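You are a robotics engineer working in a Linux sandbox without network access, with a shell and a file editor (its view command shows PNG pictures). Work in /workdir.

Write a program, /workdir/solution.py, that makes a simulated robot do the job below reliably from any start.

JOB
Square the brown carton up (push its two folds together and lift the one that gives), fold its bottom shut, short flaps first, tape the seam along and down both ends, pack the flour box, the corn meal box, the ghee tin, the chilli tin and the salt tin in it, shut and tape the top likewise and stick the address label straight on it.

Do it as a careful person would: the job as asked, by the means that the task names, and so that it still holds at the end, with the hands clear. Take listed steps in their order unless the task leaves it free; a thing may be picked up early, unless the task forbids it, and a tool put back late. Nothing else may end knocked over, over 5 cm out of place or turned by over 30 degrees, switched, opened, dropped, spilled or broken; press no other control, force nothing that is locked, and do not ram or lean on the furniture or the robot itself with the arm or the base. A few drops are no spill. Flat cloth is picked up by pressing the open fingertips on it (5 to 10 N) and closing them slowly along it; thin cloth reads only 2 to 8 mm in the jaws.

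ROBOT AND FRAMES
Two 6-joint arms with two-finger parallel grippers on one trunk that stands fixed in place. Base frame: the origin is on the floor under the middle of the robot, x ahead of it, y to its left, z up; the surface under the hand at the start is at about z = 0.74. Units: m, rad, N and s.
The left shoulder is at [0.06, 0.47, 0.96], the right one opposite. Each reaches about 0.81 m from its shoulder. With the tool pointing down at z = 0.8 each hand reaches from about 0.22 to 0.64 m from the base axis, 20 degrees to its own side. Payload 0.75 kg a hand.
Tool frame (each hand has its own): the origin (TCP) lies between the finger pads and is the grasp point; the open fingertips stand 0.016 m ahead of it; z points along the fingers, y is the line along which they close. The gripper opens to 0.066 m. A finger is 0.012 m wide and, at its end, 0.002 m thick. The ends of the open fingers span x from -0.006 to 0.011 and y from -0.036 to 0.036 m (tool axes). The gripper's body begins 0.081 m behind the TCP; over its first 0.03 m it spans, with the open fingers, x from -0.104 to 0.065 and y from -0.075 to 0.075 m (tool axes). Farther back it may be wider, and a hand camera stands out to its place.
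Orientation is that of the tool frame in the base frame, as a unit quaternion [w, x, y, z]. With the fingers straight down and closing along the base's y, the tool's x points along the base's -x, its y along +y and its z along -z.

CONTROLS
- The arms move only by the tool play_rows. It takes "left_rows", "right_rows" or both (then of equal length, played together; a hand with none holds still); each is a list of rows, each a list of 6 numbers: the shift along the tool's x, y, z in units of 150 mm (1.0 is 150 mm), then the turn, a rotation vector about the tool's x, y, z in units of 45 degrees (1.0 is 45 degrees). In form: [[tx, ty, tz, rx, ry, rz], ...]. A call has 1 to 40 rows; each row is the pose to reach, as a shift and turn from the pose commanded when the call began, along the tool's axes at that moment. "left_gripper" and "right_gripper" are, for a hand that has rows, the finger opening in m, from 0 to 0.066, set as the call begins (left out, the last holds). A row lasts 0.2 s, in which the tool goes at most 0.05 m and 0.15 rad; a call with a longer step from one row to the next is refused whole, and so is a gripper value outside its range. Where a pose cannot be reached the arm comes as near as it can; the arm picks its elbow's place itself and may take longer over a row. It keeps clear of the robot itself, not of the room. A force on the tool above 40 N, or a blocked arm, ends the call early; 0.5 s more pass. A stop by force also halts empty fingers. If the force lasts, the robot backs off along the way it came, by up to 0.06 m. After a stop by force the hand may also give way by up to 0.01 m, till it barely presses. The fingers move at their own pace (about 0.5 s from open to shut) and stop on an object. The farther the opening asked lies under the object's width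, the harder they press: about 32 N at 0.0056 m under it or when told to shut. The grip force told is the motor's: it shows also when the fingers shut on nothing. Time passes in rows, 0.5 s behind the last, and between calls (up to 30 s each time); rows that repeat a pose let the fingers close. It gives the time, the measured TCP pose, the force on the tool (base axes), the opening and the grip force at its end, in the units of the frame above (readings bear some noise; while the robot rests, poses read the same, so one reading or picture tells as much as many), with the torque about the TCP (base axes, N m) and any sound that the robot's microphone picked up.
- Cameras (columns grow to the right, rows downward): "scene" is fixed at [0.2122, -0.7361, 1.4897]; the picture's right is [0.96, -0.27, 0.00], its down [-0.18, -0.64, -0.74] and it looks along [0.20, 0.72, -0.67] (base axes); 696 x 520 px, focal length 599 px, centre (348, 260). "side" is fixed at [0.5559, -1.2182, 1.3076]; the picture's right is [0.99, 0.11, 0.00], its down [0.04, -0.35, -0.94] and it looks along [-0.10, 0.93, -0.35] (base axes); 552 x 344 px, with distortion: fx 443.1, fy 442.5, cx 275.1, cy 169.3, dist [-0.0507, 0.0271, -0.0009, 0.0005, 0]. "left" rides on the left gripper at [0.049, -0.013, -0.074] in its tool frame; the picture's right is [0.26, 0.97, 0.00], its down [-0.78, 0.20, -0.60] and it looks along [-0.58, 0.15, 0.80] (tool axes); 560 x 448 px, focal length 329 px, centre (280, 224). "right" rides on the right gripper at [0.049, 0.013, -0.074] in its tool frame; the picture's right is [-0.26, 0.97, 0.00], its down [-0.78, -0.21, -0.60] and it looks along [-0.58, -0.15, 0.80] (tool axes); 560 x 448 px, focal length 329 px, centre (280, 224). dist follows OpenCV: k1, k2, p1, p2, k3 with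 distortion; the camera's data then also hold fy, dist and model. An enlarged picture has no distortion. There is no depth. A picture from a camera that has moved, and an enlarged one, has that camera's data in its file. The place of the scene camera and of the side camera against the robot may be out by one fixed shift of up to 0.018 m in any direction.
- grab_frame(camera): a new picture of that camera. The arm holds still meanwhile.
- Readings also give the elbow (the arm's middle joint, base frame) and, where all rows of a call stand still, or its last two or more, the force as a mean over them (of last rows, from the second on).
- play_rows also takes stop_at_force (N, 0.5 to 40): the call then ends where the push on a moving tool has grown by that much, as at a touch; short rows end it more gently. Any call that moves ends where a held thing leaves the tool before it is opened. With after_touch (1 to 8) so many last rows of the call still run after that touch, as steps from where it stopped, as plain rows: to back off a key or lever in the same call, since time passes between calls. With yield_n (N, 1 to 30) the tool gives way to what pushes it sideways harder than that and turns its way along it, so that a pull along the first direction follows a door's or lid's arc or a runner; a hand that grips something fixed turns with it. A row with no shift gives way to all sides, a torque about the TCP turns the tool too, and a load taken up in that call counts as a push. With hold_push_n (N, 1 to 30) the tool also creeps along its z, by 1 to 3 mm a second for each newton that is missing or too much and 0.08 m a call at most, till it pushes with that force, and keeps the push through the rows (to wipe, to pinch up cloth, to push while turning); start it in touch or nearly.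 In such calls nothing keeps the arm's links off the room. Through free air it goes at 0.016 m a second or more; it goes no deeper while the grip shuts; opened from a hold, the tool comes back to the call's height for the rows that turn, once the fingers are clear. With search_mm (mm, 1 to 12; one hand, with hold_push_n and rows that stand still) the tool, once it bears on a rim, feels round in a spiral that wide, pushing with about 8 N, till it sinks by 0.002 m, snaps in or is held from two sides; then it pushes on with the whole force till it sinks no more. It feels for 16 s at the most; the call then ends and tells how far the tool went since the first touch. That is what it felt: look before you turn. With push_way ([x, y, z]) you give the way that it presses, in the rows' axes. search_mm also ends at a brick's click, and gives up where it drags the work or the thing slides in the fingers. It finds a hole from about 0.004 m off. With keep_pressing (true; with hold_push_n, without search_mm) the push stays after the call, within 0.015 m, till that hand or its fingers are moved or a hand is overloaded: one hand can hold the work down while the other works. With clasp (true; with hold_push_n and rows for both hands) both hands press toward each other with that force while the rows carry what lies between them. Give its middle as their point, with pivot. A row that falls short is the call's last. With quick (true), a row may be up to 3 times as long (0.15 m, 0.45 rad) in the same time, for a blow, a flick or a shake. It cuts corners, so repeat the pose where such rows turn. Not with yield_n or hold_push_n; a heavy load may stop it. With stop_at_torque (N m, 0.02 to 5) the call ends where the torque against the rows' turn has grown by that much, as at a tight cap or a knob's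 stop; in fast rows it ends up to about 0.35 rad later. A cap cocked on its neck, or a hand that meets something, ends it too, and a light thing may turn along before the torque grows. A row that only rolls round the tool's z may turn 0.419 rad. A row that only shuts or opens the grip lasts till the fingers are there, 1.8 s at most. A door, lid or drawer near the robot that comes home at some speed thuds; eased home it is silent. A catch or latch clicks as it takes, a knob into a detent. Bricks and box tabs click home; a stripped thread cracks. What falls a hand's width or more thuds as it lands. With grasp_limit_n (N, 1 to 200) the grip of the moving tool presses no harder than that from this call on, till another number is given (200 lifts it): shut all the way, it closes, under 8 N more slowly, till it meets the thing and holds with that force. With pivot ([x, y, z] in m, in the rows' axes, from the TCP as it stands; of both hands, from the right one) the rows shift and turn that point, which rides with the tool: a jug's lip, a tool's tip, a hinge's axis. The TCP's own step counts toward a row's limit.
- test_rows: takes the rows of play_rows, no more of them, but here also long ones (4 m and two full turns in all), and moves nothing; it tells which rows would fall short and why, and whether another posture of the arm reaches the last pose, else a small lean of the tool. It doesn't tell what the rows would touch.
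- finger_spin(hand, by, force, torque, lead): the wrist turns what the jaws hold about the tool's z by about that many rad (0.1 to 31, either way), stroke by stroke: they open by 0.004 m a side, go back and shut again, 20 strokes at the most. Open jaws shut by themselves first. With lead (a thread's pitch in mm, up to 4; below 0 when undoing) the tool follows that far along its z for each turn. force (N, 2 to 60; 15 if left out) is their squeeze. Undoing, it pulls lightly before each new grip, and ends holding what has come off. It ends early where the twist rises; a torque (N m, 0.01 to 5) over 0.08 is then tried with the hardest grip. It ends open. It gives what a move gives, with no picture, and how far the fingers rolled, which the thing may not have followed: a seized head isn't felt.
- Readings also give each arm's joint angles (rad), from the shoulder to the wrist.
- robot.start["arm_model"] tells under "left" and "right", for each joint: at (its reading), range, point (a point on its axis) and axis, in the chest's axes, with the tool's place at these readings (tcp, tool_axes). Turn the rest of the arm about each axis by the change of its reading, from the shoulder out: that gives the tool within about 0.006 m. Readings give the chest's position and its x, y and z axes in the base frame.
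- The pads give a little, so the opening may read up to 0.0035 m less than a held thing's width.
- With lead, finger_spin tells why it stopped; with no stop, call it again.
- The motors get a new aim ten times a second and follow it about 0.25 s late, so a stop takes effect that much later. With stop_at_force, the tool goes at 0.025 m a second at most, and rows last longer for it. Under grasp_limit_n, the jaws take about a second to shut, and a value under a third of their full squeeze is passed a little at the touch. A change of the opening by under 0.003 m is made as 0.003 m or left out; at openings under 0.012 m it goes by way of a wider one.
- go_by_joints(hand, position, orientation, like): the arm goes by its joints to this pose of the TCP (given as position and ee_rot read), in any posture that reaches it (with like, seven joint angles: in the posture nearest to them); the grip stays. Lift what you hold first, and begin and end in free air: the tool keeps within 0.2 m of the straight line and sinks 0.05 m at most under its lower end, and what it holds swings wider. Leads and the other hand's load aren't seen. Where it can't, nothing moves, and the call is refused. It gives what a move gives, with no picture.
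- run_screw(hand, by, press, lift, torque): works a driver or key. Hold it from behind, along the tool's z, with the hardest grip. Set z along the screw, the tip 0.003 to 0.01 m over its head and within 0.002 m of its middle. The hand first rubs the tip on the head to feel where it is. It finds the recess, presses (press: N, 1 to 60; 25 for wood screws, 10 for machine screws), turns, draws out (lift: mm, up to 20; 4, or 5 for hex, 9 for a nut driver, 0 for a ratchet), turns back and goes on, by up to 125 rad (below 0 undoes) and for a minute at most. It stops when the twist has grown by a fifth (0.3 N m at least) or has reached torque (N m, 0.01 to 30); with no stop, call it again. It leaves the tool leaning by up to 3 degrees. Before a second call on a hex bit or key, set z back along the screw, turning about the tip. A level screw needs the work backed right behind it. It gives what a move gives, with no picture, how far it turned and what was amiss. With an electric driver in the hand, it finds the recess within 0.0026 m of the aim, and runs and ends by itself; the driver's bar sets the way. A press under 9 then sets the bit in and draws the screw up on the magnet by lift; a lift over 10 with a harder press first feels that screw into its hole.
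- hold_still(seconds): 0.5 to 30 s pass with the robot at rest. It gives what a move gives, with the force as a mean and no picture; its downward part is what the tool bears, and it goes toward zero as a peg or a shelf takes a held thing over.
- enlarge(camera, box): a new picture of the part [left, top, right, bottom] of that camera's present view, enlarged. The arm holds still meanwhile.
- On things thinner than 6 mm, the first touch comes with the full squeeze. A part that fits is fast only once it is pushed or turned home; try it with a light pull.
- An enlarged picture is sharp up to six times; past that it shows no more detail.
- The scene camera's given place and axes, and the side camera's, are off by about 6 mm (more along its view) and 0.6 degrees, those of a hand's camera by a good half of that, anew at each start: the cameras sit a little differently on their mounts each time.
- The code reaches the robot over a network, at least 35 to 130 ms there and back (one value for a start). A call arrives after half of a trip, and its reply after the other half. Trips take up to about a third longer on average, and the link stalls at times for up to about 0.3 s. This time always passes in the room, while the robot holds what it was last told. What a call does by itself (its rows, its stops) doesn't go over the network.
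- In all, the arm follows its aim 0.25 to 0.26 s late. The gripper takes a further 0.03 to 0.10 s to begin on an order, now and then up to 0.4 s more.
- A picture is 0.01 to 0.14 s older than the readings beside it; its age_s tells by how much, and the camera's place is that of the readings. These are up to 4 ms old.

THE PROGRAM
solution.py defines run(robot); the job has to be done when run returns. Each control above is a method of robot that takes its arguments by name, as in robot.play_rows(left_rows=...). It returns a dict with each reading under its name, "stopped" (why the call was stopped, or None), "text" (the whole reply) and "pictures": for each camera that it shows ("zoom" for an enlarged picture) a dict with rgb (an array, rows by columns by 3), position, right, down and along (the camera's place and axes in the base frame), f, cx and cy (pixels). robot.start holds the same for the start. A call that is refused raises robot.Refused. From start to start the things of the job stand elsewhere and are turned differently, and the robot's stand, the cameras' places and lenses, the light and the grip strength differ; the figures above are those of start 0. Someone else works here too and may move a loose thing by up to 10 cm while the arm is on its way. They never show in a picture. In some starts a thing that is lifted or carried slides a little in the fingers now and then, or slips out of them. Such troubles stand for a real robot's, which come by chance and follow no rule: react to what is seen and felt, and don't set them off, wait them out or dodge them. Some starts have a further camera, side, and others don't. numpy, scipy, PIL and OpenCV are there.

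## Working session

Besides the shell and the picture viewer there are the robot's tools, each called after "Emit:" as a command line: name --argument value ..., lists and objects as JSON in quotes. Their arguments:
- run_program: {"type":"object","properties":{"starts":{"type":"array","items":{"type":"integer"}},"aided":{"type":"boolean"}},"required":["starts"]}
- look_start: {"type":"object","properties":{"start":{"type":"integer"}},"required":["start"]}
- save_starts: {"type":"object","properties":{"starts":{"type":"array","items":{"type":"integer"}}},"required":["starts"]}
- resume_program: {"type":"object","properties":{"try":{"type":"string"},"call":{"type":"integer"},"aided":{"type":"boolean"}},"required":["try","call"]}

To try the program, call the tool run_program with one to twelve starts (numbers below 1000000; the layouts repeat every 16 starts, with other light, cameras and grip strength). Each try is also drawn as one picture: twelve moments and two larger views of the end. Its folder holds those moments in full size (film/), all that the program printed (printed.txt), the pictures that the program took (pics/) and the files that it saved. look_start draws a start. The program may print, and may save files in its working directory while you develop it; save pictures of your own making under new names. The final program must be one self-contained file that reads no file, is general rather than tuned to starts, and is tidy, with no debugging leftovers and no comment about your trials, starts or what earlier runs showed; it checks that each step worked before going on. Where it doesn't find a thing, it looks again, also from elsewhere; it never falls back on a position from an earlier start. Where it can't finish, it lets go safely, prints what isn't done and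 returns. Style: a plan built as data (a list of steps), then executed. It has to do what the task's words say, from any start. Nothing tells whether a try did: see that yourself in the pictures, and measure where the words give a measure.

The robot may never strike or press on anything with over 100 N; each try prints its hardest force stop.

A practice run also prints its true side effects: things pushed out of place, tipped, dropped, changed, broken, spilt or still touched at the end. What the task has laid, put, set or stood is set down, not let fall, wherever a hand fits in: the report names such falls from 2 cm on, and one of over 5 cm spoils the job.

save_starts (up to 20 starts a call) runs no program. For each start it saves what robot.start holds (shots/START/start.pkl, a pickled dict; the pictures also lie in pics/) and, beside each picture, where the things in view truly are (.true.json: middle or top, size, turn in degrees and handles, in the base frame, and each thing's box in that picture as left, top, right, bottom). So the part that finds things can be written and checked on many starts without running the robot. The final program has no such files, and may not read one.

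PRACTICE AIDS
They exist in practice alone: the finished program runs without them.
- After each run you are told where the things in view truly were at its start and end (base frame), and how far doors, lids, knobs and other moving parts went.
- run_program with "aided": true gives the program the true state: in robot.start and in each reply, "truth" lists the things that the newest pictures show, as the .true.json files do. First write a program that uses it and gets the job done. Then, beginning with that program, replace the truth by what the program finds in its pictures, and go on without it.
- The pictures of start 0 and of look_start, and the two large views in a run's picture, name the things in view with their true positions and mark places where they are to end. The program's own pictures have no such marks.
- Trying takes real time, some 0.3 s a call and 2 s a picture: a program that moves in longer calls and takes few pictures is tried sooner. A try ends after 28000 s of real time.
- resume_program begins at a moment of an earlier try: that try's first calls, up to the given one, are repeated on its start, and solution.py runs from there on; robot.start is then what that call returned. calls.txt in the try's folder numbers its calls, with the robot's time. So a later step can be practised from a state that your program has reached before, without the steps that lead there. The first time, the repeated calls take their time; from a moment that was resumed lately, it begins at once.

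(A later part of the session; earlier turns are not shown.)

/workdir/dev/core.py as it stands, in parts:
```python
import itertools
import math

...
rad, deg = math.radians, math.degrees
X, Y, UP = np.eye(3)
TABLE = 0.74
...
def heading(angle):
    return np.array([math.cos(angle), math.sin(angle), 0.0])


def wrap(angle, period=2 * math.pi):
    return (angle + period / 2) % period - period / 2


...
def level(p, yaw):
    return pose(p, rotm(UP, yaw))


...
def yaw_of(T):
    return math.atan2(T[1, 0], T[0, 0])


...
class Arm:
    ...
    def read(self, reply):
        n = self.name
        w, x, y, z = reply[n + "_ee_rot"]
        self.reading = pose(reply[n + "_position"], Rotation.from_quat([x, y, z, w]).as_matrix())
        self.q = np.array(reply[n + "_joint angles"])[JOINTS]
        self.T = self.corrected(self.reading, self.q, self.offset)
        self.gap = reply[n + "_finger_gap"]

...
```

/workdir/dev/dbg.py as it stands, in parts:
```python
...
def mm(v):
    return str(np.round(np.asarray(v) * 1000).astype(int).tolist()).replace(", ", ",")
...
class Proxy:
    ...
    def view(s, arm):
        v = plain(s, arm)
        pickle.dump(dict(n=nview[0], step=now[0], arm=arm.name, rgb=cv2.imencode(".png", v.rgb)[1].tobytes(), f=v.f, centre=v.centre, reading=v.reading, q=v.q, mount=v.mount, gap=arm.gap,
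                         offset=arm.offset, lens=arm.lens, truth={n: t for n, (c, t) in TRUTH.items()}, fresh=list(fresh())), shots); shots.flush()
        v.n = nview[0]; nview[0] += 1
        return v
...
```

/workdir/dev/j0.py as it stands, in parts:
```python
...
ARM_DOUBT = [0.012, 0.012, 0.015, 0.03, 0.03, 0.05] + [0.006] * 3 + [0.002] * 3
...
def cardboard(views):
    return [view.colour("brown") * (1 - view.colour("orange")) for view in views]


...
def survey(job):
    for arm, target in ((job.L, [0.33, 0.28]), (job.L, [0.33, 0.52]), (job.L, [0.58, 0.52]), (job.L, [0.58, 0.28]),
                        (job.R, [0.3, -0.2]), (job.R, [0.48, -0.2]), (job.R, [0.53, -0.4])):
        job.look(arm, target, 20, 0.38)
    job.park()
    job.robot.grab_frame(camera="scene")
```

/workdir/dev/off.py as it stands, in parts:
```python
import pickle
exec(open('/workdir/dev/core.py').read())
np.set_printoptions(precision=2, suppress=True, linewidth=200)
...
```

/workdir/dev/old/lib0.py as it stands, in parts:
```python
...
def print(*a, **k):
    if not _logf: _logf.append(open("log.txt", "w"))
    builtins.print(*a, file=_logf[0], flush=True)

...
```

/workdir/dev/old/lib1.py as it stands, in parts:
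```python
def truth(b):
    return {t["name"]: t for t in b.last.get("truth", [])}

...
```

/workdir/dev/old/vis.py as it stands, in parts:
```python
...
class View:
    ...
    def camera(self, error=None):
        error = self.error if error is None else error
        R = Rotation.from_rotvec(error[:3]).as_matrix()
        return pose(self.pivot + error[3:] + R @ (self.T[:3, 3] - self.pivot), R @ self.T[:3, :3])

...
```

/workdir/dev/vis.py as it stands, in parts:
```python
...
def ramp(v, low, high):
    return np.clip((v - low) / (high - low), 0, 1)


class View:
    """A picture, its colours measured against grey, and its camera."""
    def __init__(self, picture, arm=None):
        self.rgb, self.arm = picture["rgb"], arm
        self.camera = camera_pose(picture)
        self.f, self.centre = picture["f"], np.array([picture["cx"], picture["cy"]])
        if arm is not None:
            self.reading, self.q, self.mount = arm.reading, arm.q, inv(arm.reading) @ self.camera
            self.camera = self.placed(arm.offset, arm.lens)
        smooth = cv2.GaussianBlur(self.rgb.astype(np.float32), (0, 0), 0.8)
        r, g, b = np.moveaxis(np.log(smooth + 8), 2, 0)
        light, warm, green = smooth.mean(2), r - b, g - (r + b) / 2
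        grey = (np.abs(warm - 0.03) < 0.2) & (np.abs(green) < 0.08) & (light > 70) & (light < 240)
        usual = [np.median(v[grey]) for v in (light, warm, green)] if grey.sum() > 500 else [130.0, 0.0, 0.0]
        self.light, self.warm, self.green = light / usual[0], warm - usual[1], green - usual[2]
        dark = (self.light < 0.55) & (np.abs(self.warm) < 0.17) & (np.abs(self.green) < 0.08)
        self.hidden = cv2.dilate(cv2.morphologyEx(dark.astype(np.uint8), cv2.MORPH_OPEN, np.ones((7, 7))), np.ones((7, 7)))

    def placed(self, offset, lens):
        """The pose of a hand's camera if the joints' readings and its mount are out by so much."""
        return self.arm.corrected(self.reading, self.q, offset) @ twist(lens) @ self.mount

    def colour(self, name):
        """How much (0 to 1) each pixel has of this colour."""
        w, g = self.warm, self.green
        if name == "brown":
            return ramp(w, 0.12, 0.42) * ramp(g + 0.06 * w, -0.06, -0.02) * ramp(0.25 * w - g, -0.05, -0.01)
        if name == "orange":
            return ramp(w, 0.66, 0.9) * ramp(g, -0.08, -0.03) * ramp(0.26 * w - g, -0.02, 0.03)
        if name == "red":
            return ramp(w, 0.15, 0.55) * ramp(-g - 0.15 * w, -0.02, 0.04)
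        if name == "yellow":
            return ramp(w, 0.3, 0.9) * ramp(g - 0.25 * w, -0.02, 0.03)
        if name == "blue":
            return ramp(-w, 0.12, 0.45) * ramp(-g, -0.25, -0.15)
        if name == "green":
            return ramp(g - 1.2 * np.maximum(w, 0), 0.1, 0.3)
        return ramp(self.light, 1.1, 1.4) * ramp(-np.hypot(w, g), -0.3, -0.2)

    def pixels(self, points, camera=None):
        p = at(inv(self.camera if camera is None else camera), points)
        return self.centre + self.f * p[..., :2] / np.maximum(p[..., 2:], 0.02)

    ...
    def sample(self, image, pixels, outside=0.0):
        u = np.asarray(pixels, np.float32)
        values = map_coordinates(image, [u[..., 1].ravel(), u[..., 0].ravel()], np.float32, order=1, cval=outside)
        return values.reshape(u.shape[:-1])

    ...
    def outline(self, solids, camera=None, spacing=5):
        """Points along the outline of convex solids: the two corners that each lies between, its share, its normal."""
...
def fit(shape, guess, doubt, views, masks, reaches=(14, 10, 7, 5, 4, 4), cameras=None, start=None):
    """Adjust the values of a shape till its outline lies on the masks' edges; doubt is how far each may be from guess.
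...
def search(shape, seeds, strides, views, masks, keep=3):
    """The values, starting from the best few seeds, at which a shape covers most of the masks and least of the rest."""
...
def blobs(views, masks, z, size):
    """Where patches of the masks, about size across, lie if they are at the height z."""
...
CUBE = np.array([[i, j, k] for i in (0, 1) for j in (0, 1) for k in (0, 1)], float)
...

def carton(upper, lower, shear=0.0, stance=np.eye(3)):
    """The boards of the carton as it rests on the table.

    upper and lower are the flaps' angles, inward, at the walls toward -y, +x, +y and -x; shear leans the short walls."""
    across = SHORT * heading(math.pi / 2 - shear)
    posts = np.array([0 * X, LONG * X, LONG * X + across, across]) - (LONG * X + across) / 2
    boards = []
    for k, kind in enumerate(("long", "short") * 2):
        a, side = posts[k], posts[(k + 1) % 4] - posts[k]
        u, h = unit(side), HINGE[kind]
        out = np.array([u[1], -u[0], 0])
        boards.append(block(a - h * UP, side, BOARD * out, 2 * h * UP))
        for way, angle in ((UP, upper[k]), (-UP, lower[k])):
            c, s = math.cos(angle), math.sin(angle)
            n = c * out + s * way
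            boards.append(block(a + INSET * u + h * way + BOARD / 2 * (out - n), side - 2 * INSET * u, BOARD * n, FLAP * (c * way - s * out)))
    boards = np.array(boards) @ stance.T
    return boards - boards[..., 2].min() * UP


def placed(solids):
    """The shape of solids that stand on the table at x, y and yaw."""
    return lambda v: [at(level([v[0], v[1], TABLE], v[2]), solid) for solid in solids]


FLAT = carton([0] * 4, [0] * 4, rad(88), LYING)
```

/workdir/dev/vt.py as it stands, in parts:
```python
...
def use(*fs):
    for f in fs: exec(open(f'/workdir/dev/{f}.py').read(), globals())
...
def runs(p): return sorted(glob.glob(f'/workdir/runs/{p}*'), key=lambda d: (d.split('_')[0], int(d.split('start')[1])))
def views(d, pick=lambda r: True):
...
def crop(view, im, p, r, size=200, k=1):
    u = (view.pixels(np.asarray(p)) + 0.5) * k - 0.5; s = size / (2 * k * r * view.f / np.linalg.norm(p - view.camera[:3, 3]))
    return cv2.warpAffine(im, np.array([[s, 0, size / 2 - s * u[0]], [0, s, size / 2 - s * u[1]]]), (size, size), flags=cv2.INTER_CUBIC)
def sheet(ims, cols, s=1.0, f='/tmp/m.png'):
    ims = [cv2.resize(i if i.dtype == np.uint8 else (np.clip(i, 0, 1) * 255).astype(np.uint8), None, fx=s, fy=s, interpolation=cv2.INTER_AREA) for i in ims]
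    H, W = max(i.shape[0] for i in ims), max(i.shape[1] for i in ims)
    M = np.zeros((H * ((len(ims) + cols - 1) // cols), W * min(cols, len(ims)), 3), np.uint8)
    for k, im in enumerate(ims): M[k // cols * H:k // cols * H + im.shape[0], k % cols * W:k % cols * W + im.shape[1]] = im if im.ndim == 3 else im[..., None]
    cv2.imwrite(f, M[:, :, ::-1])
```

View /tmp/m.png

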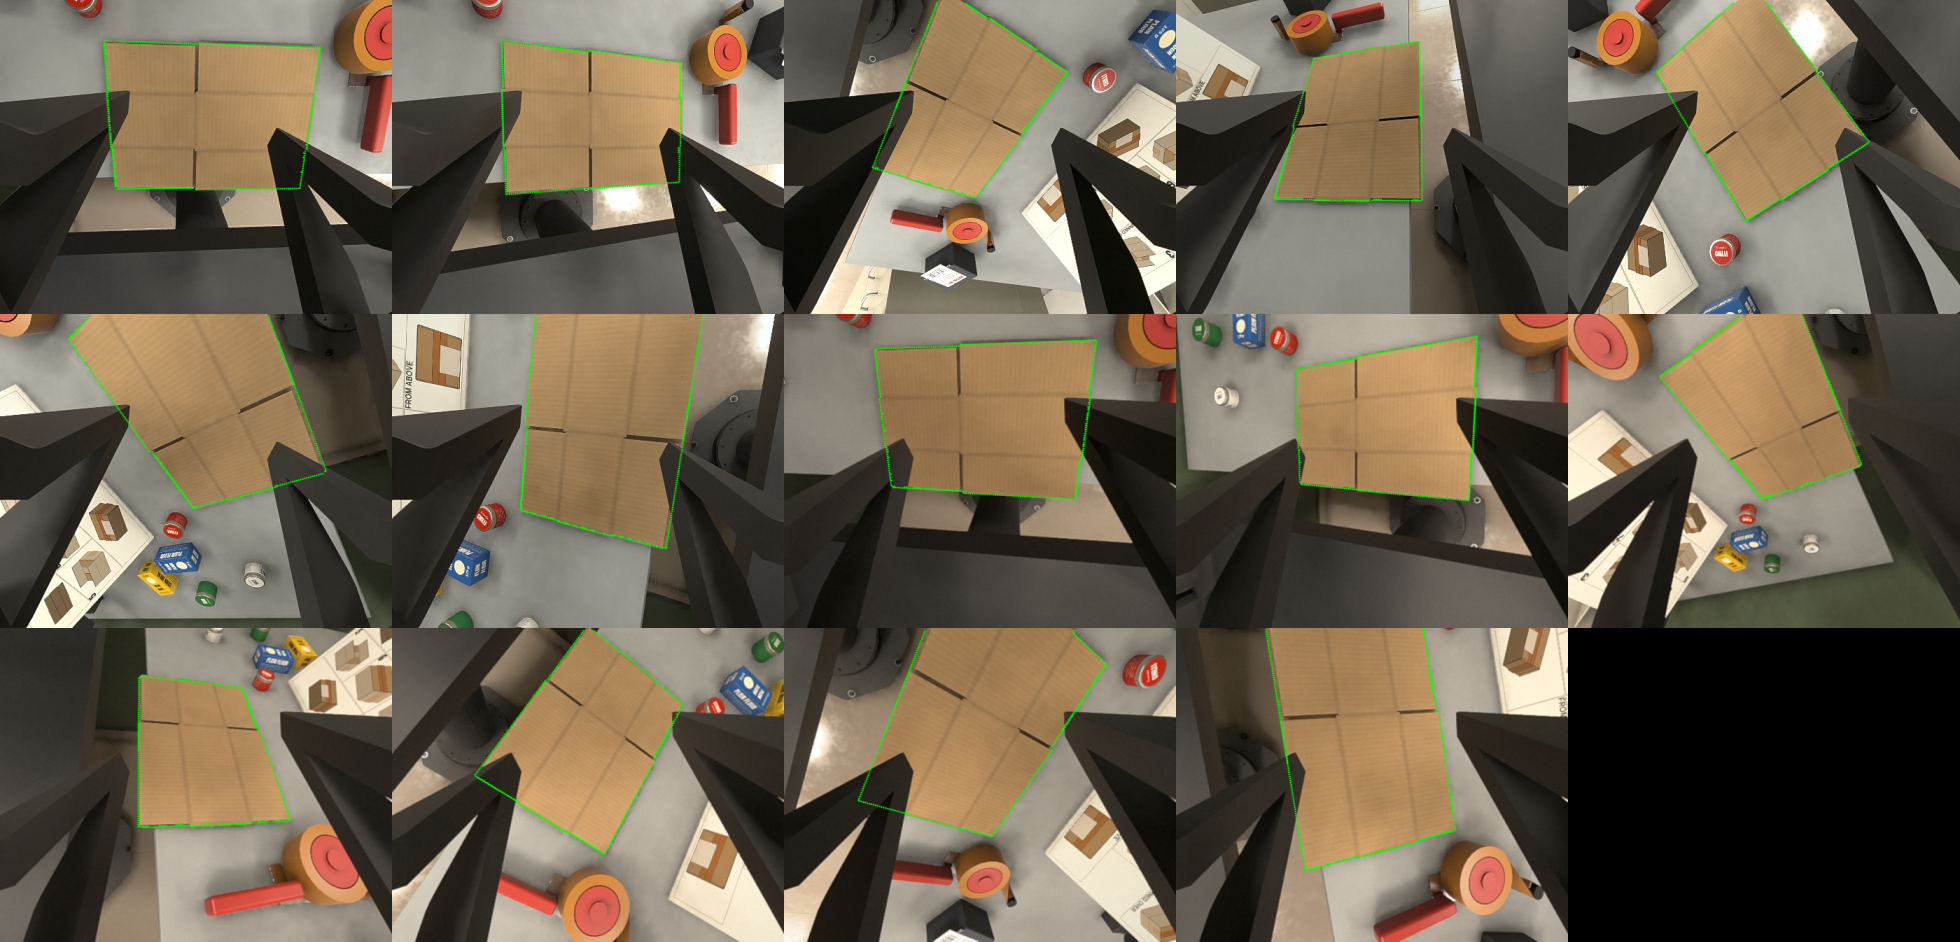

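```bash
cd /workdir/dev && cat > recal.py <<'E'
"""re-calibrates the stored survey views of run 088 with the right flip"""
exec(open('/workdir/dev/vt.py').read()); use('j0')
out=[]
for d in runs('088'):
    V=views(d, lambda r: r['step']==0 and r['n']>=2); M=cardboard(V)
    S=views(d, lambda r: r['step']==1)
    c=S[-1].truth['brown carton']; yaw=rad(c['yaw']); g=np.r_[np.array(c['centre'][:2])+0.075*heading(yaw)[:2], yaw]
    errors = lambda x, arm: np.split(x[3:15] if arm.side>0 else x[15:], 2)
    cams=lambda x: [view.placed(*errors(x, view.arm)) for view in V]
    t0=time.time()
    x, share, n = fit(placed(FLAT), np.r_[g, np.zeros(24)], [0.05, 0.05, 0.2] + 2 * ARM_DOUBT, V, M, (60, 45, 32, 24, 16, 12, 8, 6, 4, 4, 4), cams)
    print(time.time()-t0)
    S=views(d)
    for v in S:
        v.arm.offset=np.zeros(6); v.camera=v.placed(*errors(x,v.arm)); v.side=v.arm.side; v.arm=None; v.truth=S[-1].truth
    out.append([v.__dict__ for v in S])
pickle.dump(out,open('/tmp/survey.pkl','wb'))
E
python3 recal.py; cat > v2.py <<'E'
exec(open('/workdir/dev/vt.py').read()); use('j0')
def load():
    out=[]
    for S in pickle.load(open('/tmp/survey.pkl','rb')):
        out.append([])
        for d in S: v=View.__new__(View); v.__dict__.update(d); out[-1].append(v)
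    return out
if __name__=='__main__':
  ims=[]
  for S in load():
    S=[v for v in S if v.step==1]
    for name,r in (('salt tin',.045),('ghee tin',.045),('chilli tin',.045),('flour box',.075),('corn meal box',.075),('red tape gun',.17),('address label',.09)):
        p=np.array(S[0].truth[name]['centre'])
        v=min(S,key=lambda v:np.linalg.norm(v.pixels(p)-[280,170]))
        ims.append(crop(v,v.rgb,p,r,270))
  sheet(ims,7)
  print({k:S[0].truth[k] for k in ('red tape gun','address label','label feeder','salt tin')})
E
python3 v2.py
```

```text
1.6610891819000244
1.6424000263214111
1.5404441356658936
1.5525932312011719
{'red tape gun': {'name': 'red tape gun', 'centre': [0.463, -0.239, 0.769], 'size': [0.307, 0.125, 0.058], 'yaw': 16.0, 'tilt': 0, 'foot_top_z': [0.74, 0.798], 'handles': [[0.378, -0.281, 0.769]]}, 'address label': {'name': 'address label', 'centre': [0.491, -0.431, 0.815], 'size': [0.076, 0.114, 0.0], 'yaw': -87.0, 'tilt': 0, 'foot_top_z': [0.814, 0.816]}, 'label feeder': {'name': 'label feeder', 'centre': [0.517, -0.43, 0.777], 'size': [0.12, 0.118, 0.075], 'yaw': -87.0, 'tilt': 0, 'foot_top_z': [0.74, 0.815]}, 'salt tin': {'name': 'salt tin', 'centre': [0.333, 0.382, 0.758], 'size': [0.046, 0.046, 0.036], 'yaw': 98.0, 'tilt': 0, 'foot_top_z': [0.74, 0.776]}}
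```

View /tmp/m.png

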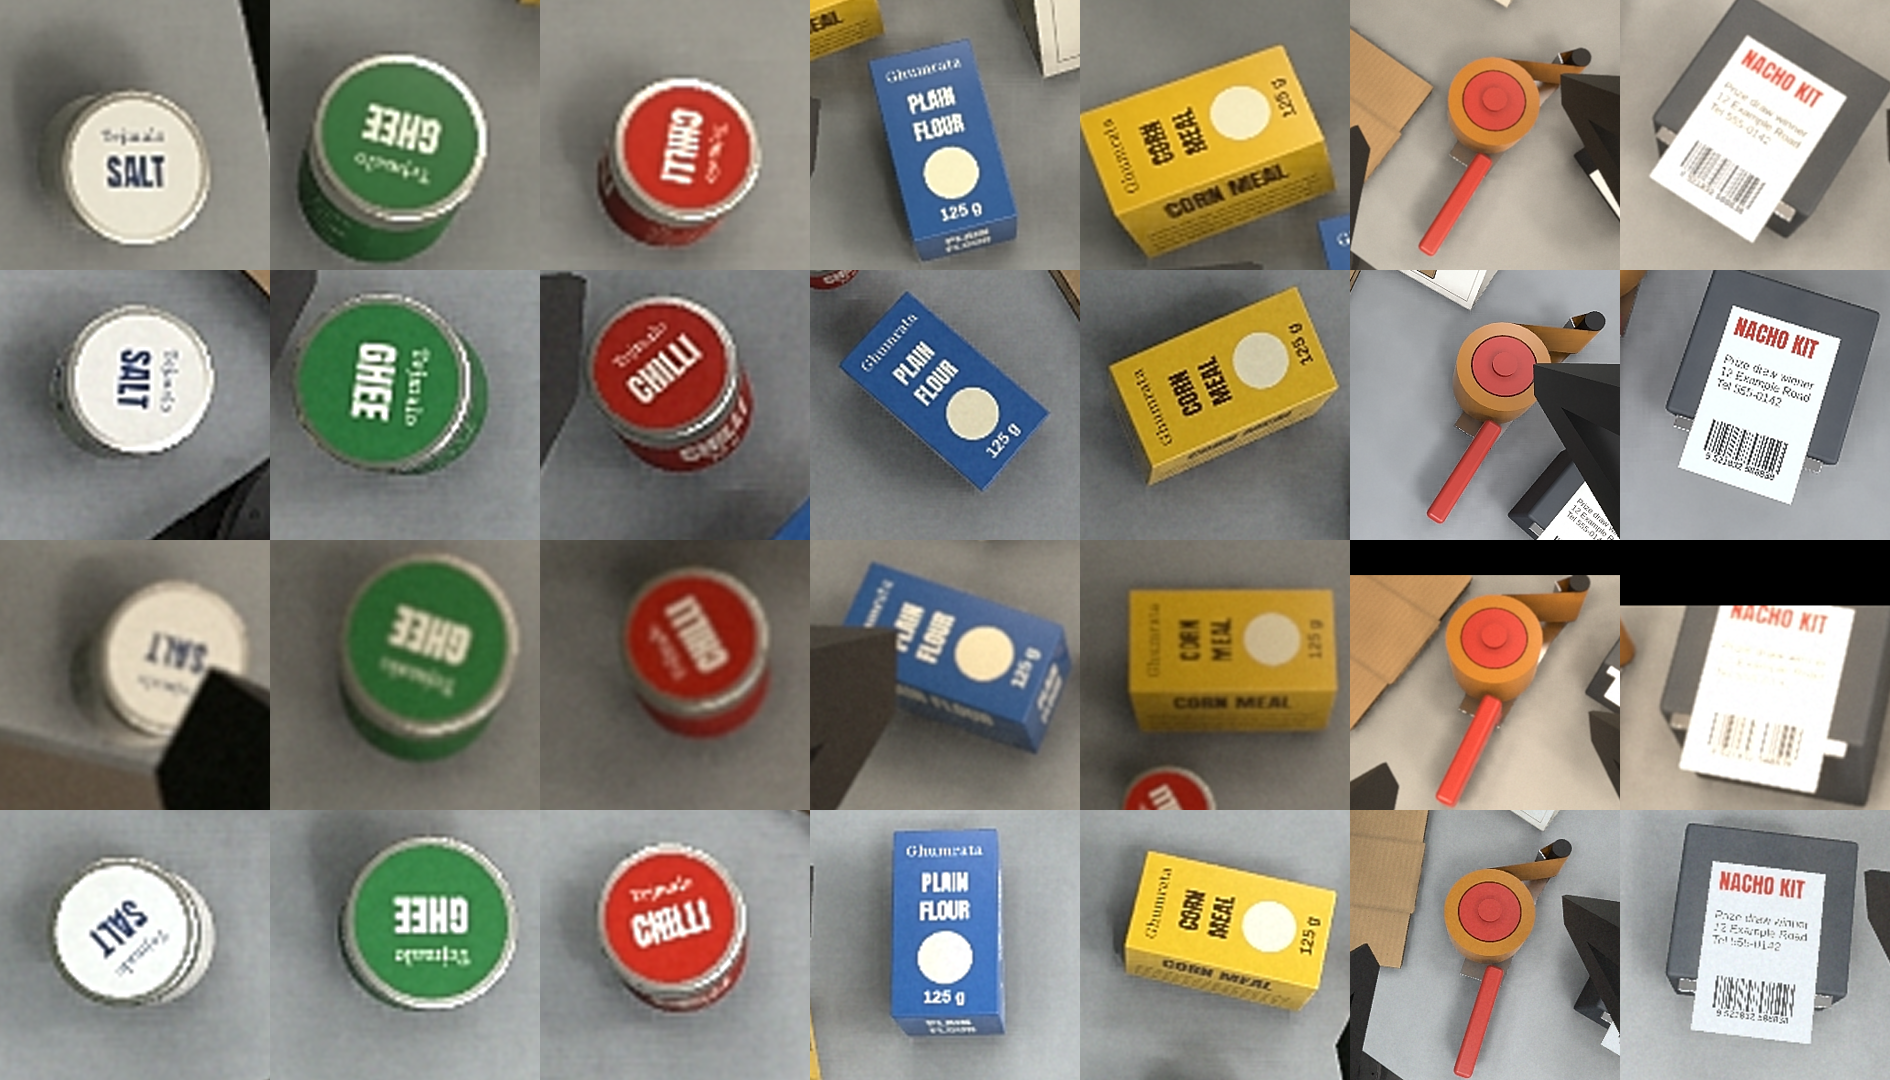

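```bash
cd /workdir/dev && python3 - <<'E'
s=open('vis.py').read()
s=s.replace('''        return ramp(self.light, 1.1, 1.4) * ramp(-np.hypot(w, g), -0.3, -0.2)
''','''        coarse = cv2.resize((100 * np.clip(self.light, 0.75, 2.5)).astype(np.uint8), None, fx=0.125, fy=0.125, interpolation=cv2.INTER_AREA)
        around = cv2.resize(cv2.medianBlur(coarse, 25), self.light.shape[::-1]) / 100
        return ramp(self.light / around, 1.03, 1.33) * ramp(-np.hypot(w, g), -0.35, -0.25)
''')
s=s.replace('''def carton(upper''','''def slab(middle, size):
    return np.asarray(middle) + (CUBE - 0.5) * size


def drum(x, y, radius, low, high, corners=20):
    return np.array([[x, y, z] + radius * heading(a) for a in np.arange(corners) * 2 * math.pi / corners for z in (low, high)])


def carton(upper''')
open('vis.py','w').write(s)
E
cat > v3.py <<'E'
__name__='x'; exec(open('/workdir/dev/v2.py').read())
for S in load():
    t=S[0].truth['red tape gun']; g=[*t['centre'][:2],rad(t['yaw'])]
    V=[v for v in S if v.side<0 and (np.abs(v.pixels(np.array(t['centre']))-[280,200])<[240,170]).all()]
    M=[v.colour('red') for v in V]
    sh=lambda v: placed([slab([(v[3]+v[4])/2,-0.0167,0.029],[v[4]-v[3],v[5],v[6]]), drum(v[7],v[8],v[9],v[10]-0.001,v[10])])(v)
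    x,share,n=fit(sh,g+[-0.1535,-0.027,0.022,0.03,0.035,0.0075,0.038,0.054],[.01,.01,.002]+[1e-4]+[.005]*7,V,M,(20,14,10,7,5,4,4))
    print(len(V),mm(x[:3]-g),(x[3:]*1000).round(1),round(share,2),n)
E
python3 v3.py
```

```text
6 [-3,0,0] [-153.5  -25.4   21.7   25.9   36.8   12.2   37.3   54.6] 0.71 330
3 [6,-4,0] [-153.5  -25.9   22.3   31.4   33.8   10.3   36.9   55. ] 0.95 202
9 [-2,-7,0] [-153.5  -24.8   19.8   29.2   35.4    9.4   36.7   54.7] 0.88 554
7 [1,-5,0] [-153.5  -22.3   20.1   29.4   35.4   11.1   36.8   57.9] 0.9 428
```

```bash
cd /workdir/dev && sed -i 's/\[.01,.01,.002\]/[.01,.01,.05]/' v3.py && python3 v3.py && cat > j1.py <<'E'


def outline_of(name):
    """A thing's coloured parts, their colour, and the height and width of the patch that they make."""
    if name == "gun":
        return [shifted_solid for shifted_solid in GUN_RED], "red", 0.054, 0.07
E
python3 - <<'E'
s=open('/workdir/dev/vis.py').read()
s+='''GUN_RED = [slab([-0.0893, -0.0167, 0], [0.1285, 0.021, 0.03]), drum(0.0353, 0.0085, 0.037, 0.024, 0.0255)]
Thing = collections.namedtuple("Thing", "colour solids size turns")
THINGS = {
    "flour box": Thing("blue", [slab([0, 0, 0.021], [0.10, 0.054, 0.042])], (0.10, 0.054, 0.042), range(0, 180, 30)),
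    "corn meal box": Thing("yellow", [slab([0, 0, 0.021], [0.10, 0.054, 0.042])], (0.10, 0.054, 0.042), range(0, 180, 30)),
    "ghee tin": Thing("green", [drum(0, 0, 0.0245, 0.041, 0.042)], (0.054, 0.054, 0.042), [0]),
    "chilli tin": Thing("red", [drum(0, 0, 0.0205, 0.035, 0.036)], (0.046, 0.046, 0.036), [0]),
    "salt tin": Thing("white", [drum(0, 0, 0.0215, 0.035, 0.036)], (0.046, 0.046, 0.036), [0]),
    "tape gun": Thing("red", [solid + 0.029 * UP for solid in GUN_RED], (0.307, 0.075, 0.058), range(0, 360, 20)),
    "label": Thing("white", [slab([0, 0, 0.075], [0.114, 0.076, 0.0004])], (0.114, 0.076, 0.075), range(-90, 90, 30)),
}


def find(name, views, allowed):
    """The frame of a thing in these views, at a place that is allowed, or None."""
    thing = THINGS[name]
    masks = [view.colour(thing.colour) for view in views]
    if name == "label":
        views = [copy.copy(view) for view in views]
        for view in views:
            view.hidden = 0 * view.hidden
    shape, turning = placed(thing.solids), len(thing.turns) > 1
    seeds = [[*p, rad(a)] for p in blobs(views, masks, TABLE + thing.size[2], thing.size[1]) if allowed(p) for a in thing.turns]
    found = []
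    for guess in search(shape, seeds, [0.012, 0.012, 0.15 * turning], views, masks, 5):
        x, share, n = fit(shape, guess, [0.02, 0.02, 0.2 if turning else 1e-3], views, masks, (8, 6, 4, 4, 3))
        log("      fit", name, x, round(share, 2), n)  #D
        if share > 0.6 and n > 0.3 * 2 * sum(thing.size[:2]) / 0.005 and allowed(x[:2]):
            found.append((share * n, tuple(x)))
    return level([*max(found)[1][:2], TABLE], max(found)[1][2]) if found else None
'''
open('/workdir/dev/vis.py','w').write(s)
s=open('/workdir/dev/core.py').read()
s=s.replace('import itertools\n','import collections\nimport copy\nimport itertools\n')
open('/workdir/dev/core.py','w').write(s)
E
cat > v4.py <<'E'
__name__='x'; exec(open('/workdir/dev/v2.py').read())
L=[]
def log(*a): L.append(a)
for S in load():
    for name in THINGS:
        t=S[0].truth[{'tape gun':'red tape gun','label':'address label'}.get(name,name)]; c=np.array(t['centre'])
        right=name in('tape gun','label')
        V=[v for v in S if v.step==1 and (v.side<0)==right]
        s=''
        for W in [V]+[[v] for v in V]:
            L.clear(); t0=time.time(); F=find(name,W,lambda p:(p[1]<0)==right); dt=time.time()-t0
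            if F is None: s+=' | -'+(f'({max(a[3] for a in L)})' if L else ''); continue
            e=deg(wrap(yaw_of(F)-rad(t['yaw'])-(name!='tape gun')*math.pi/2, math.pi*(1+(name=='tape gun'))))
            b=max(L,key=lambda a:a[3]*a[4])
            s+=f' | {mm(F[:2,3]-c[:2])}'+(f' {e:.1f}' if 'tin' not in name else '')+f' {b[3]} {b[4]}'+(f' {dt:.1f}s' if W is V else '')
        print(name[:6],s)
    print()
E
python3 v4.py
```

```text
6 [-3,0,7] [-153.5  -25.6   21.6   26.2   36.9   11.4   37.2   54.7] 0.71 331
3 [6,-3,5] [-153.5  -25.9   22.2   31.4   33.9    9.7   36.9   55. ] 0.94 201
9 [-1,-8,-14] [-153.5  -24.7   20.1   28.5   35.    11.1   36.7   54.6] 0.88 555
7 [1,-5,-6] [-153.5  -22.2   20.1   29.1   35.3   11.8   36.8   57.8] 0.9 431
flour   | [-9,3] 0.9 0.67 80 0.1s | [-8,2] 0.7 1.0 19 | [-15,6] 3.3 0.95 20 | -(0.5) | [-10,3] 0.1 0.88 38
corn m  | [-10,4] -0.0 0.72 74 0.1s | - | - | -(0.49) | [-10,4] -0.9 0.94 44
ghee t  | [-10,4] 1.0 39 0.1s | [-42,-12] 0.85 22 | - | [-10,4] 1.0 31 | -
chilli  | [-10,4] 1.0 40 0.1s | - | -(0.85) | [-11,5] 1.0 20 | [-10,4] 1.0 20
salt t  | [-10,3] 0.8 70 0.1s | -(0.82) | [-13,1] 1.0 20 | [-11,3] 1.0 22 | [-9,2] 0.78 28
tape g  | [0,4] 1.0 0.83 193 0.1s | -(1.0) | [-1,4] 0.6 0.97 97 | [1,7] 0.8 0.98 49
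label  | -(0.41) | -(0.45) | -(0.88) | [-1,4] -0.7 1.0 78

flour   | -(0.59) | [9,1] 0.7 0.66 38 | [12,-2] 0.3 0.73 37 | -(0.21) | [6,-2] 1.0 1.0 57
corn m  | [5,-1] 0.8 0.61 100 0.1s | - | -(0.55) | [6,-2] 0.5 0.94 46 | [4,-1] 0.8 0.85 45
ghee t  | [6,-1] 0.81 128 0.1s | [6,0] 1.0 40 | [8,-2] 1.0 40 | [7,-5] 0.8 32 | [4,-2] 1.0 38
chilli  | [8,-3] 0.82 33 0.1s | -(1.0) | - | [9,-3] 1.0 20 | [6,-1] 1.0 18
salt t  | -(0.38) | [5,-2] 0.85 17 | -(0.43) | -(0.57) | -(0.4)
tape g  | [6,-2] 0.7 0.95 205 0.1s | [7,-1] 0.7 1.0 67 | [6,-3] 0.7 0.98 93 | [4,-3] 1.5 0.96 49
label  | -(0.45) | -(0.48) | [4,-4] 0.3 0.64 55 | [3,-3] 0.0 1.0 82

flour   | [5,-9] -0.3 0.9 94 0.1s | - | - | [6,-11] -0.5 0.89 55 | [6,-8] -0.9 0.91 39
corn m  | [8,-7] -0.2 1.0 51 0.1s | - | - | [8,-7] -0.2 1.0 51 | -
ghee t  | [4,-4] 0.82 92 0.1s | -(1.0) | [5,-4] 1.0 40 | [4,-4] 1.0 40 | [4,-1] 1.0 31
chilli  | [7,-6] 1.0 16 0.0s | - | - | [7,-6] 1.0 16 | -
salt t  | -(0.57) | -(0.36) | [6,-6] 0.65 13 | [304,-73] 0.7 14 | -(0.3)
tape g  | [-2,-6] -0.1 0.83 203 0.1s | [0,-7] -0.9 1.0 60 | [-2,-6] -0.0 0.97 93 | [-3,-8] -0.0 0.92 81
label  | [-4,-8] -0.8 0.87 122 0.1s | -(0.3) | [-3,-8] -0.9 0.81 57 | [-6,-9] -0.4 0.98 52

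flour   | [5,-4] -0.7 0.71 96 0.1s | [5,-1] 3.3 1.0 24 | -(1.0) | [-6,-2] 0.2 0.69 25 | [5,-4] 0.3 0.93 55
corn m  | [7,-4] -0.3 0.65 74 0.1s | [5,0] -0.6 0.89 33 | - | [8,-5] 0.4 0.97 56 | -(0.73)
ghee t  | [5,-3] 0.87 118 0.1s | [5,-2] 1.0 14 | [8,-3] 1.0 40 | [7,-5] 1.0 40 | [4,-3] 1.0 40
chilli  | [3,-3] 0.82 56 0.0s | [4,-2] 1.0 20 | [7,-5] 1.0 20 | - | [3,-4] 1.0 28
salt t  | [2,-5] 0.71 85 0.1s | [3,-2] 1.0 20 | [8,-5] 0.7 14 | [2,-6] 0.72 29 | [1,-5] 1.0 40
tape g  | [0,-2] 0.8 0.87 206 0.1s | [3,-1] 1.1 0.96 80 | [0,-2] 0.7 0.98 98 | [-2,-1] 0.5 1.0 54
label  | -(0.48) | -(0.33) | -(0.25) | [-3,-4] 0.1 1.0 79
```

```bash
cd /workdir/dev && cat > v5.py <<'E'
__name__='x'; exec(open('/workdir/dev/v2.py').read())
ims=[]
for S in load():
    c=np.array(S[0].truth['salt tin']['centre'])
    for v in [v for v in S if v.step==1 and v.side>0]:
        m=v.colour('white'); ims.append(crop(v,v.rgb,c,0.05,150)); ims.append(crop(v,np.dstack([m,m,np.maximum(m,0.5*v.hidden)]).astype('f4'),c,0.05,150))
sheet(ims,8)
E
python3 v5.py
```

```text
(no output)
```

View /tmp/m.png

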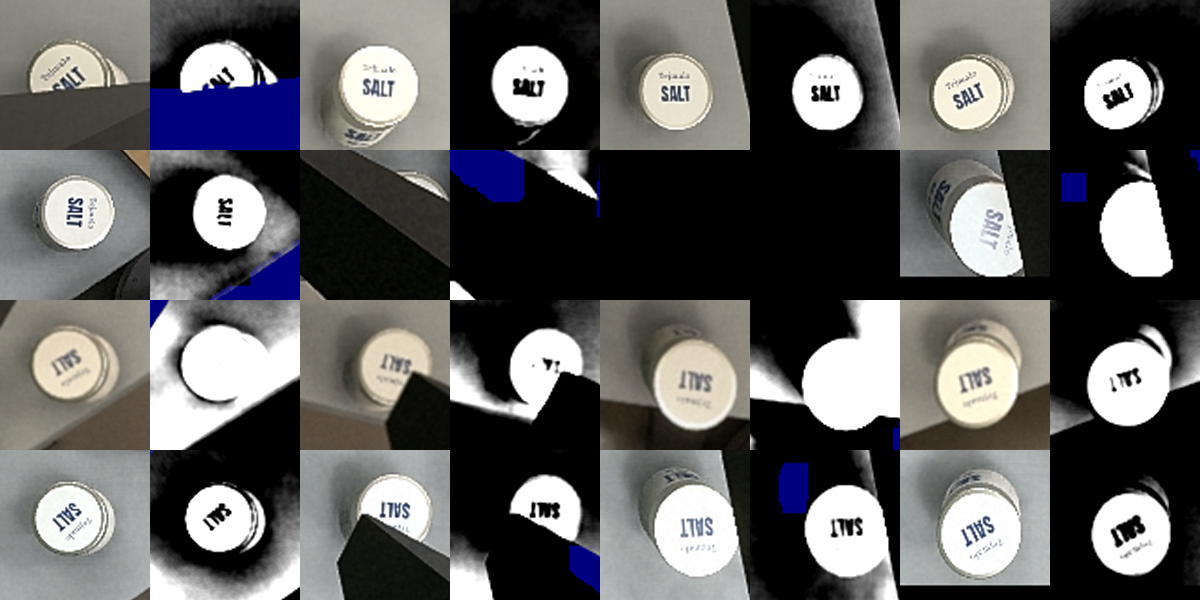

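```bash
cd /workdir/dev && python3 - <<'E'
s=open('vis.py').read()
a=s.index('        coarse = cv2.resize((100'); b=s.index('    def pixels(')
s=s[:a]+'''        coarse = cv2.resize(self.light, None, fx=0.125, fy=0.125, interpolation=cv2.INTER_AREA)
        n = 1 + 2 * math.ceil(0.006 * self.f / max(self.camera[2, 3] - TABLE - 0.06, 0.1))
        filled = cv2.morphologyEx(coarse, cv2.MORPH_CLOSE, np.ones((5, 5)))
        around = cv2.dilate(cv2.morphologyEx(filled, cv2.MORPH_OPEN, cv2.getStructuringElement(cv2.MORPH_ELLIPSE, (n, n))), np.ones((5, 5)))
        around = cv2.resize(np.maximum(around, 0.9), self.light.shape[::-1])
        return ramp(self.light / around, 1.0, 1.3) * ramp(-np.hypot(w, g), -0.35, -0.25)

'''+s[b:]
s=s.replace('''        dark = (self.light < 0.55) & (np.abs(self.warm) < 0.17) & (np.abs(self.green) < 0.08)
''','''        dark = (self.light < 0.55) & (np.abs(self.warm) < 0.17) & (np.abs(self.green) < 0.08) | (smooth.max(2) < 0.38 * usual[0])
''')
a=s.index('def find(')
s=s[:a]+'''def find(name, views, allowed):
    """The frame of a thing, at a place that is allowed, from the view that shows it best; or None."""
    thing = THINGS[name]
    shape, turning, found = placed(thing.solids), len(thing.turns) > 1, []
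    for view in views:
        mask = view.colour(thing.colour)
        if name == "label":
            view = copy.copy(view)
            view.hidden = 0 * view.hidden
        seeds = [[*p, rad(a)] for p in blobs([view], [mask], TABLE + thing.size[2], thing.size[1]) if allowed(p) for a in thing.turns]
        for guess in search(shape, seeds, [0.012, 0.012, 0.15 * turning], [view], [mask], 5):
            x, share, n = fit(shape, guess, [0.02, 0.02, 0.2 if turning else 1e-3], [view], [mask], (8, 6, 4, 4, 3))
            whole = n / max(len(view.outline(shape(x), None)[0]), 1)
            aside = np.linalg.norm(view.pixels([*x[:2], TABLE]) - view.centre) / view.f
            log("      fit", name, x, round(share, 2), n, round(whole, 2)) if share > 0.6 else 0  #D
            if share > 0.7 and whole > 0.6 and n > 12 and aside < 0.8 and allowed(x[:2]):
                found.append((whole - 0.3 * aside, tuple(x)))
    return level([*max(found)[1][:2], TABLE], max(found)[1][2]) if found else None
'''
s=s.replace('drum(0.0353, 0.0085','drum(0.0353, 0.0100')
open('vis.py','w').write(s)
s=open('v4.py').read()
s=s.replace("b=max(L,key=lambda a:a[3]*a[4])","b=max(L,key=lambda a:a[5])").replace("{b[3]} {b[4]}","{b[3]} {b[5]}").replace("max(a[3] for a in L)","max((a[5],a[3]) for a in L)")
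s=s.replace("lambda p:(p[1]<0)==right","lambda p:(p[1]<0)==right and all(np.linalg.norm(p-S[0].truth[o]['centre'][:2])>0.04 for o in ('flour box','corn meal box') if o!=name)")
open('v4.py','w').write(s)
E
python3 v4.py | grep -v -e ghee -e chilli; python3 v5.py
```

```text
flour   | [-10,3] 0.1 1.0 1.0 0.2s | -((1.0, np.float64(1.0))) | -((0.83, np.float64(0.95))) | - | [-10,3] 0.1 0.88 0.67
corn m  | [-10,4] -1.0 0.94 0.72 0.1s | - | - | - | [-10,4] -1.0 0.94 0.72
salt t  | [-11,3] 1.0 1.0 0.1s | -((0.5, np.float64(0.91))) | [-13,1] 1.0 1.0 | [-11,3] 0.95 0.95 | [-9,2] 0.75 0.75
tape g  | [-1,3] 0.0 0.97 0.97 0.2s | [66,32] -166.4 0.8 0.8 | [-1,3] 0.0 0.97 0.97 | -((0.43, np.float64(0.98)))
label  | [-1,4] -0.6 1.0 1.0 0.1s | - | [111,298] -67.6 0.96 0.96 | [-1,4] -0.6 1.0 1.0

flour   | [6,-2] 1.0 1.0 0.95 0.2s | -((0.66, np.float64(0.66))) | [12,-2] 0.5 0.73 0.73 | - | [6,-2] 1.0 1.0 0.95
corn m  | [6,-2] 0.5 0.94 0.71 0.1s | - | - | [6,-2] 0.5 0.94 0.71 | [4,-1] 0.8 0.85 0.67
salt t  | [5,-2] 1.0 1.0 0.1s | [5,-2] 1.0 1.0 | - | - | -((0.64, np.float64(0.64)))
tape g  | [6,-4] 0.1 1.0 1.0 0.2s | [7,-2] 0.2 1.0 1.0 | [6,-4] 0.1 1.0 0.96 | -((0.48, np.float64(0.96)))
label  | [3,-3] 0.1 1.0 1.0 0.1s | - | -((0.64, np.float64(0.64))) | [3,-3] 0.1 1.0 1.0

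flour   | [6,-11] -0.6 0.89 0.89 0.1s | - | - | [6,-11] -0.6 0.89 0.89 | [6,-8] -0.9 0.91 0.62
corn m  | [8,-7] -0.2 1.0 0.85 0.0s | - | - | [8,-7] -0.2 1.0 0.85 | -
salt t  | [5,-4] 0.95 0.95 0.1s | [5,-4] 0.9 0.9 | [4,-6] 0.8 0.8 | - | [1,-4] 0.95 0.95
tape g  | [-2,-7] -0.5 1.0 1.0 0.2s | [0,-7] -1.0 1.0 1.0 | [-2,-7] -0.5 0.97 0.97 | [-2,-8] 0.2 0.84 0.73
label  | [-7,-9] -0.6 0.96 0.96 0.1s | - | [-3,-8] -0.8 0.83 0.83 | [-7,-9] -0.6 0.96 0.96

flour   | [5,-4] 0.3 1.0 1.0 0.1s | -((1.0, np.float64(1.0))) | -((1.0, np.float64(1.0))) | -((0.42, np.float64(0.69))) | [5,-4] 0.3 0.93 0.93
corn m  | [8,-4] 0.2 0.97 0.97 0.1s | -((0.89, np.float64(0.89))) | - | [8,-4] 0.2 0.97 0.97 | -((0.17, np.float64(0.73)))
salt t  | [3,-2] 1.0 1.0 0.1s | [3,-2] 1.0 1.0 | -((0.7, np.float64(0.7))) | [3,-6] 0.75 0.75 | [1,-5] 1.0 1.0
tape g  | [0,-3] 0.1 0.99 0.99 0.2s | [3,-2] 0.5 0.81 0.81 | [0,-3] 0.1 0.99 0.99 | -((0.5, np.float64(1.0)))
label  | [-3,-3] 0.2 1.0 1.0 0.1s | - | [155,269] 85.0 0.71 0.71 | [-3,-3] 0.2 1.0 1.0
```

View /tmp/m.png

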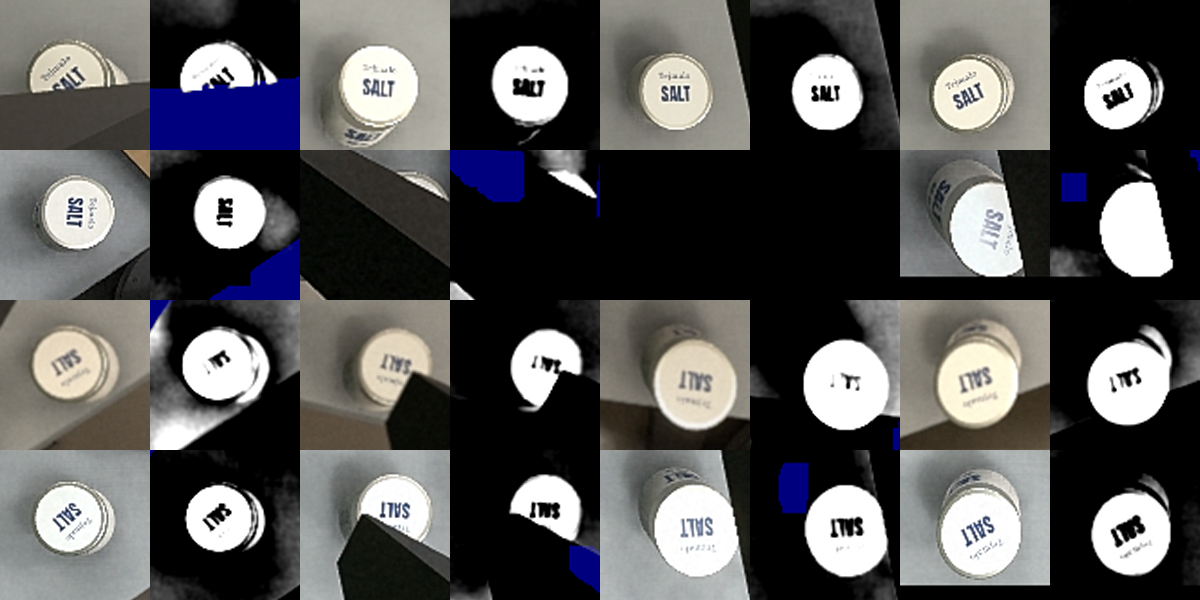

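```bash
cd /workdir/dev && python3 - <<'E'
s=open('vis.py').read()
s=s.replace('''            aside = np.linalg.norm(view.pixels([*x[:2], TABLE]) - view.centre) / view.f
''','''            u = (view.pixels(np.concatenate(shape(x))) - view.centre) / view.centre
''').replace("and aside < 0.8 and allowed","and np.abs(u).max() < 1.02 and allowed").replace("whole - 0.3 * aside","whole - 0.3 * np.linalg.norm(u.mean(0))")
s+='''

def table_edge(views):
    """The x up to which the table reaches toward the robot."""
    xs = np.arange(0.15, 0.46, 0.003)
    grid = np.stack(np.meshgrid(xs, np.arange(-0.4, 0.6, 0.01), [TABLE], indexing="ij"), -1)[:, :, 0]
    steps = np.zeros(len(xs))
    for view in views:
        u = view.pixels(grid)
        grey = (np.hypot(view.warm, view.green) < 0.12) & (view.light > 0.6) & (view.hidden == 0)
        light, warm, table = (view.sample(v, u, np.nan) for v in (np.log(view.light + 0.05), view.warm, grey.astype(np.float32)))
        change = np.nan_to_num(np.hypot(light[4:] - light[:-4], 2 * (warm[4:] - warm[:-4])) * table[4:])
        steps[2:-2] += (ramp(change, 0.08, 0.25) * (np.nan_to_num(warm[:-4]) < 0.42)).sum(1)
    return xs[np.argmax(steps)], steps
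'''
open('vis.py','w').write(s)
E
cat > v6.py <<'E'
__name__='x'; exec(open('/workdir/dev/v2.py').read())
for S in load():
    e,st=table_edge(S); print(round(e,3), ' '.join(str(int(v)) for v in st[::2]))
E
python3 v6.py
```

```text
0.261 0 53 70 51 32 25 24 23 14 12 10 11 11 13 12 4 8 50 360 407 203 8 10 12 11 7 13 17 28 42 45 35 21 15 13 10 9 7 9 8 15 20 21 36 40 46 40 27 38 40 43 0
0.228 0 0 2 36 78 48 29 30 31 34 35 27 515 634 329 214 95 63 56 48 40 45 59 59 67 99 70 65 39 29 36 39 40 29 34 38 43 55 79 101 90 78 84 58 34 29 30 30 33 64 68 0
0.318 0 12 22 33 24 28 33 32 27 20 12 14 14 16 21 27 30 28 21 12 6 8 7 7 10 9 25 403 936 762 152 67 63 64 72 86 100 90 266 430 116 52 32 32 36 40 33 24 22 14 6 0
0.273 0 3 29 79 40 18 18 21 23 23 14 9 14 14 7 10 14 25 25 505 853 617 79 37 41 47 70 102 96 87 93 97 74 99 98 82 88 84 57 40 57 98 107 89 49 45 50 35 43 32 29 0
```

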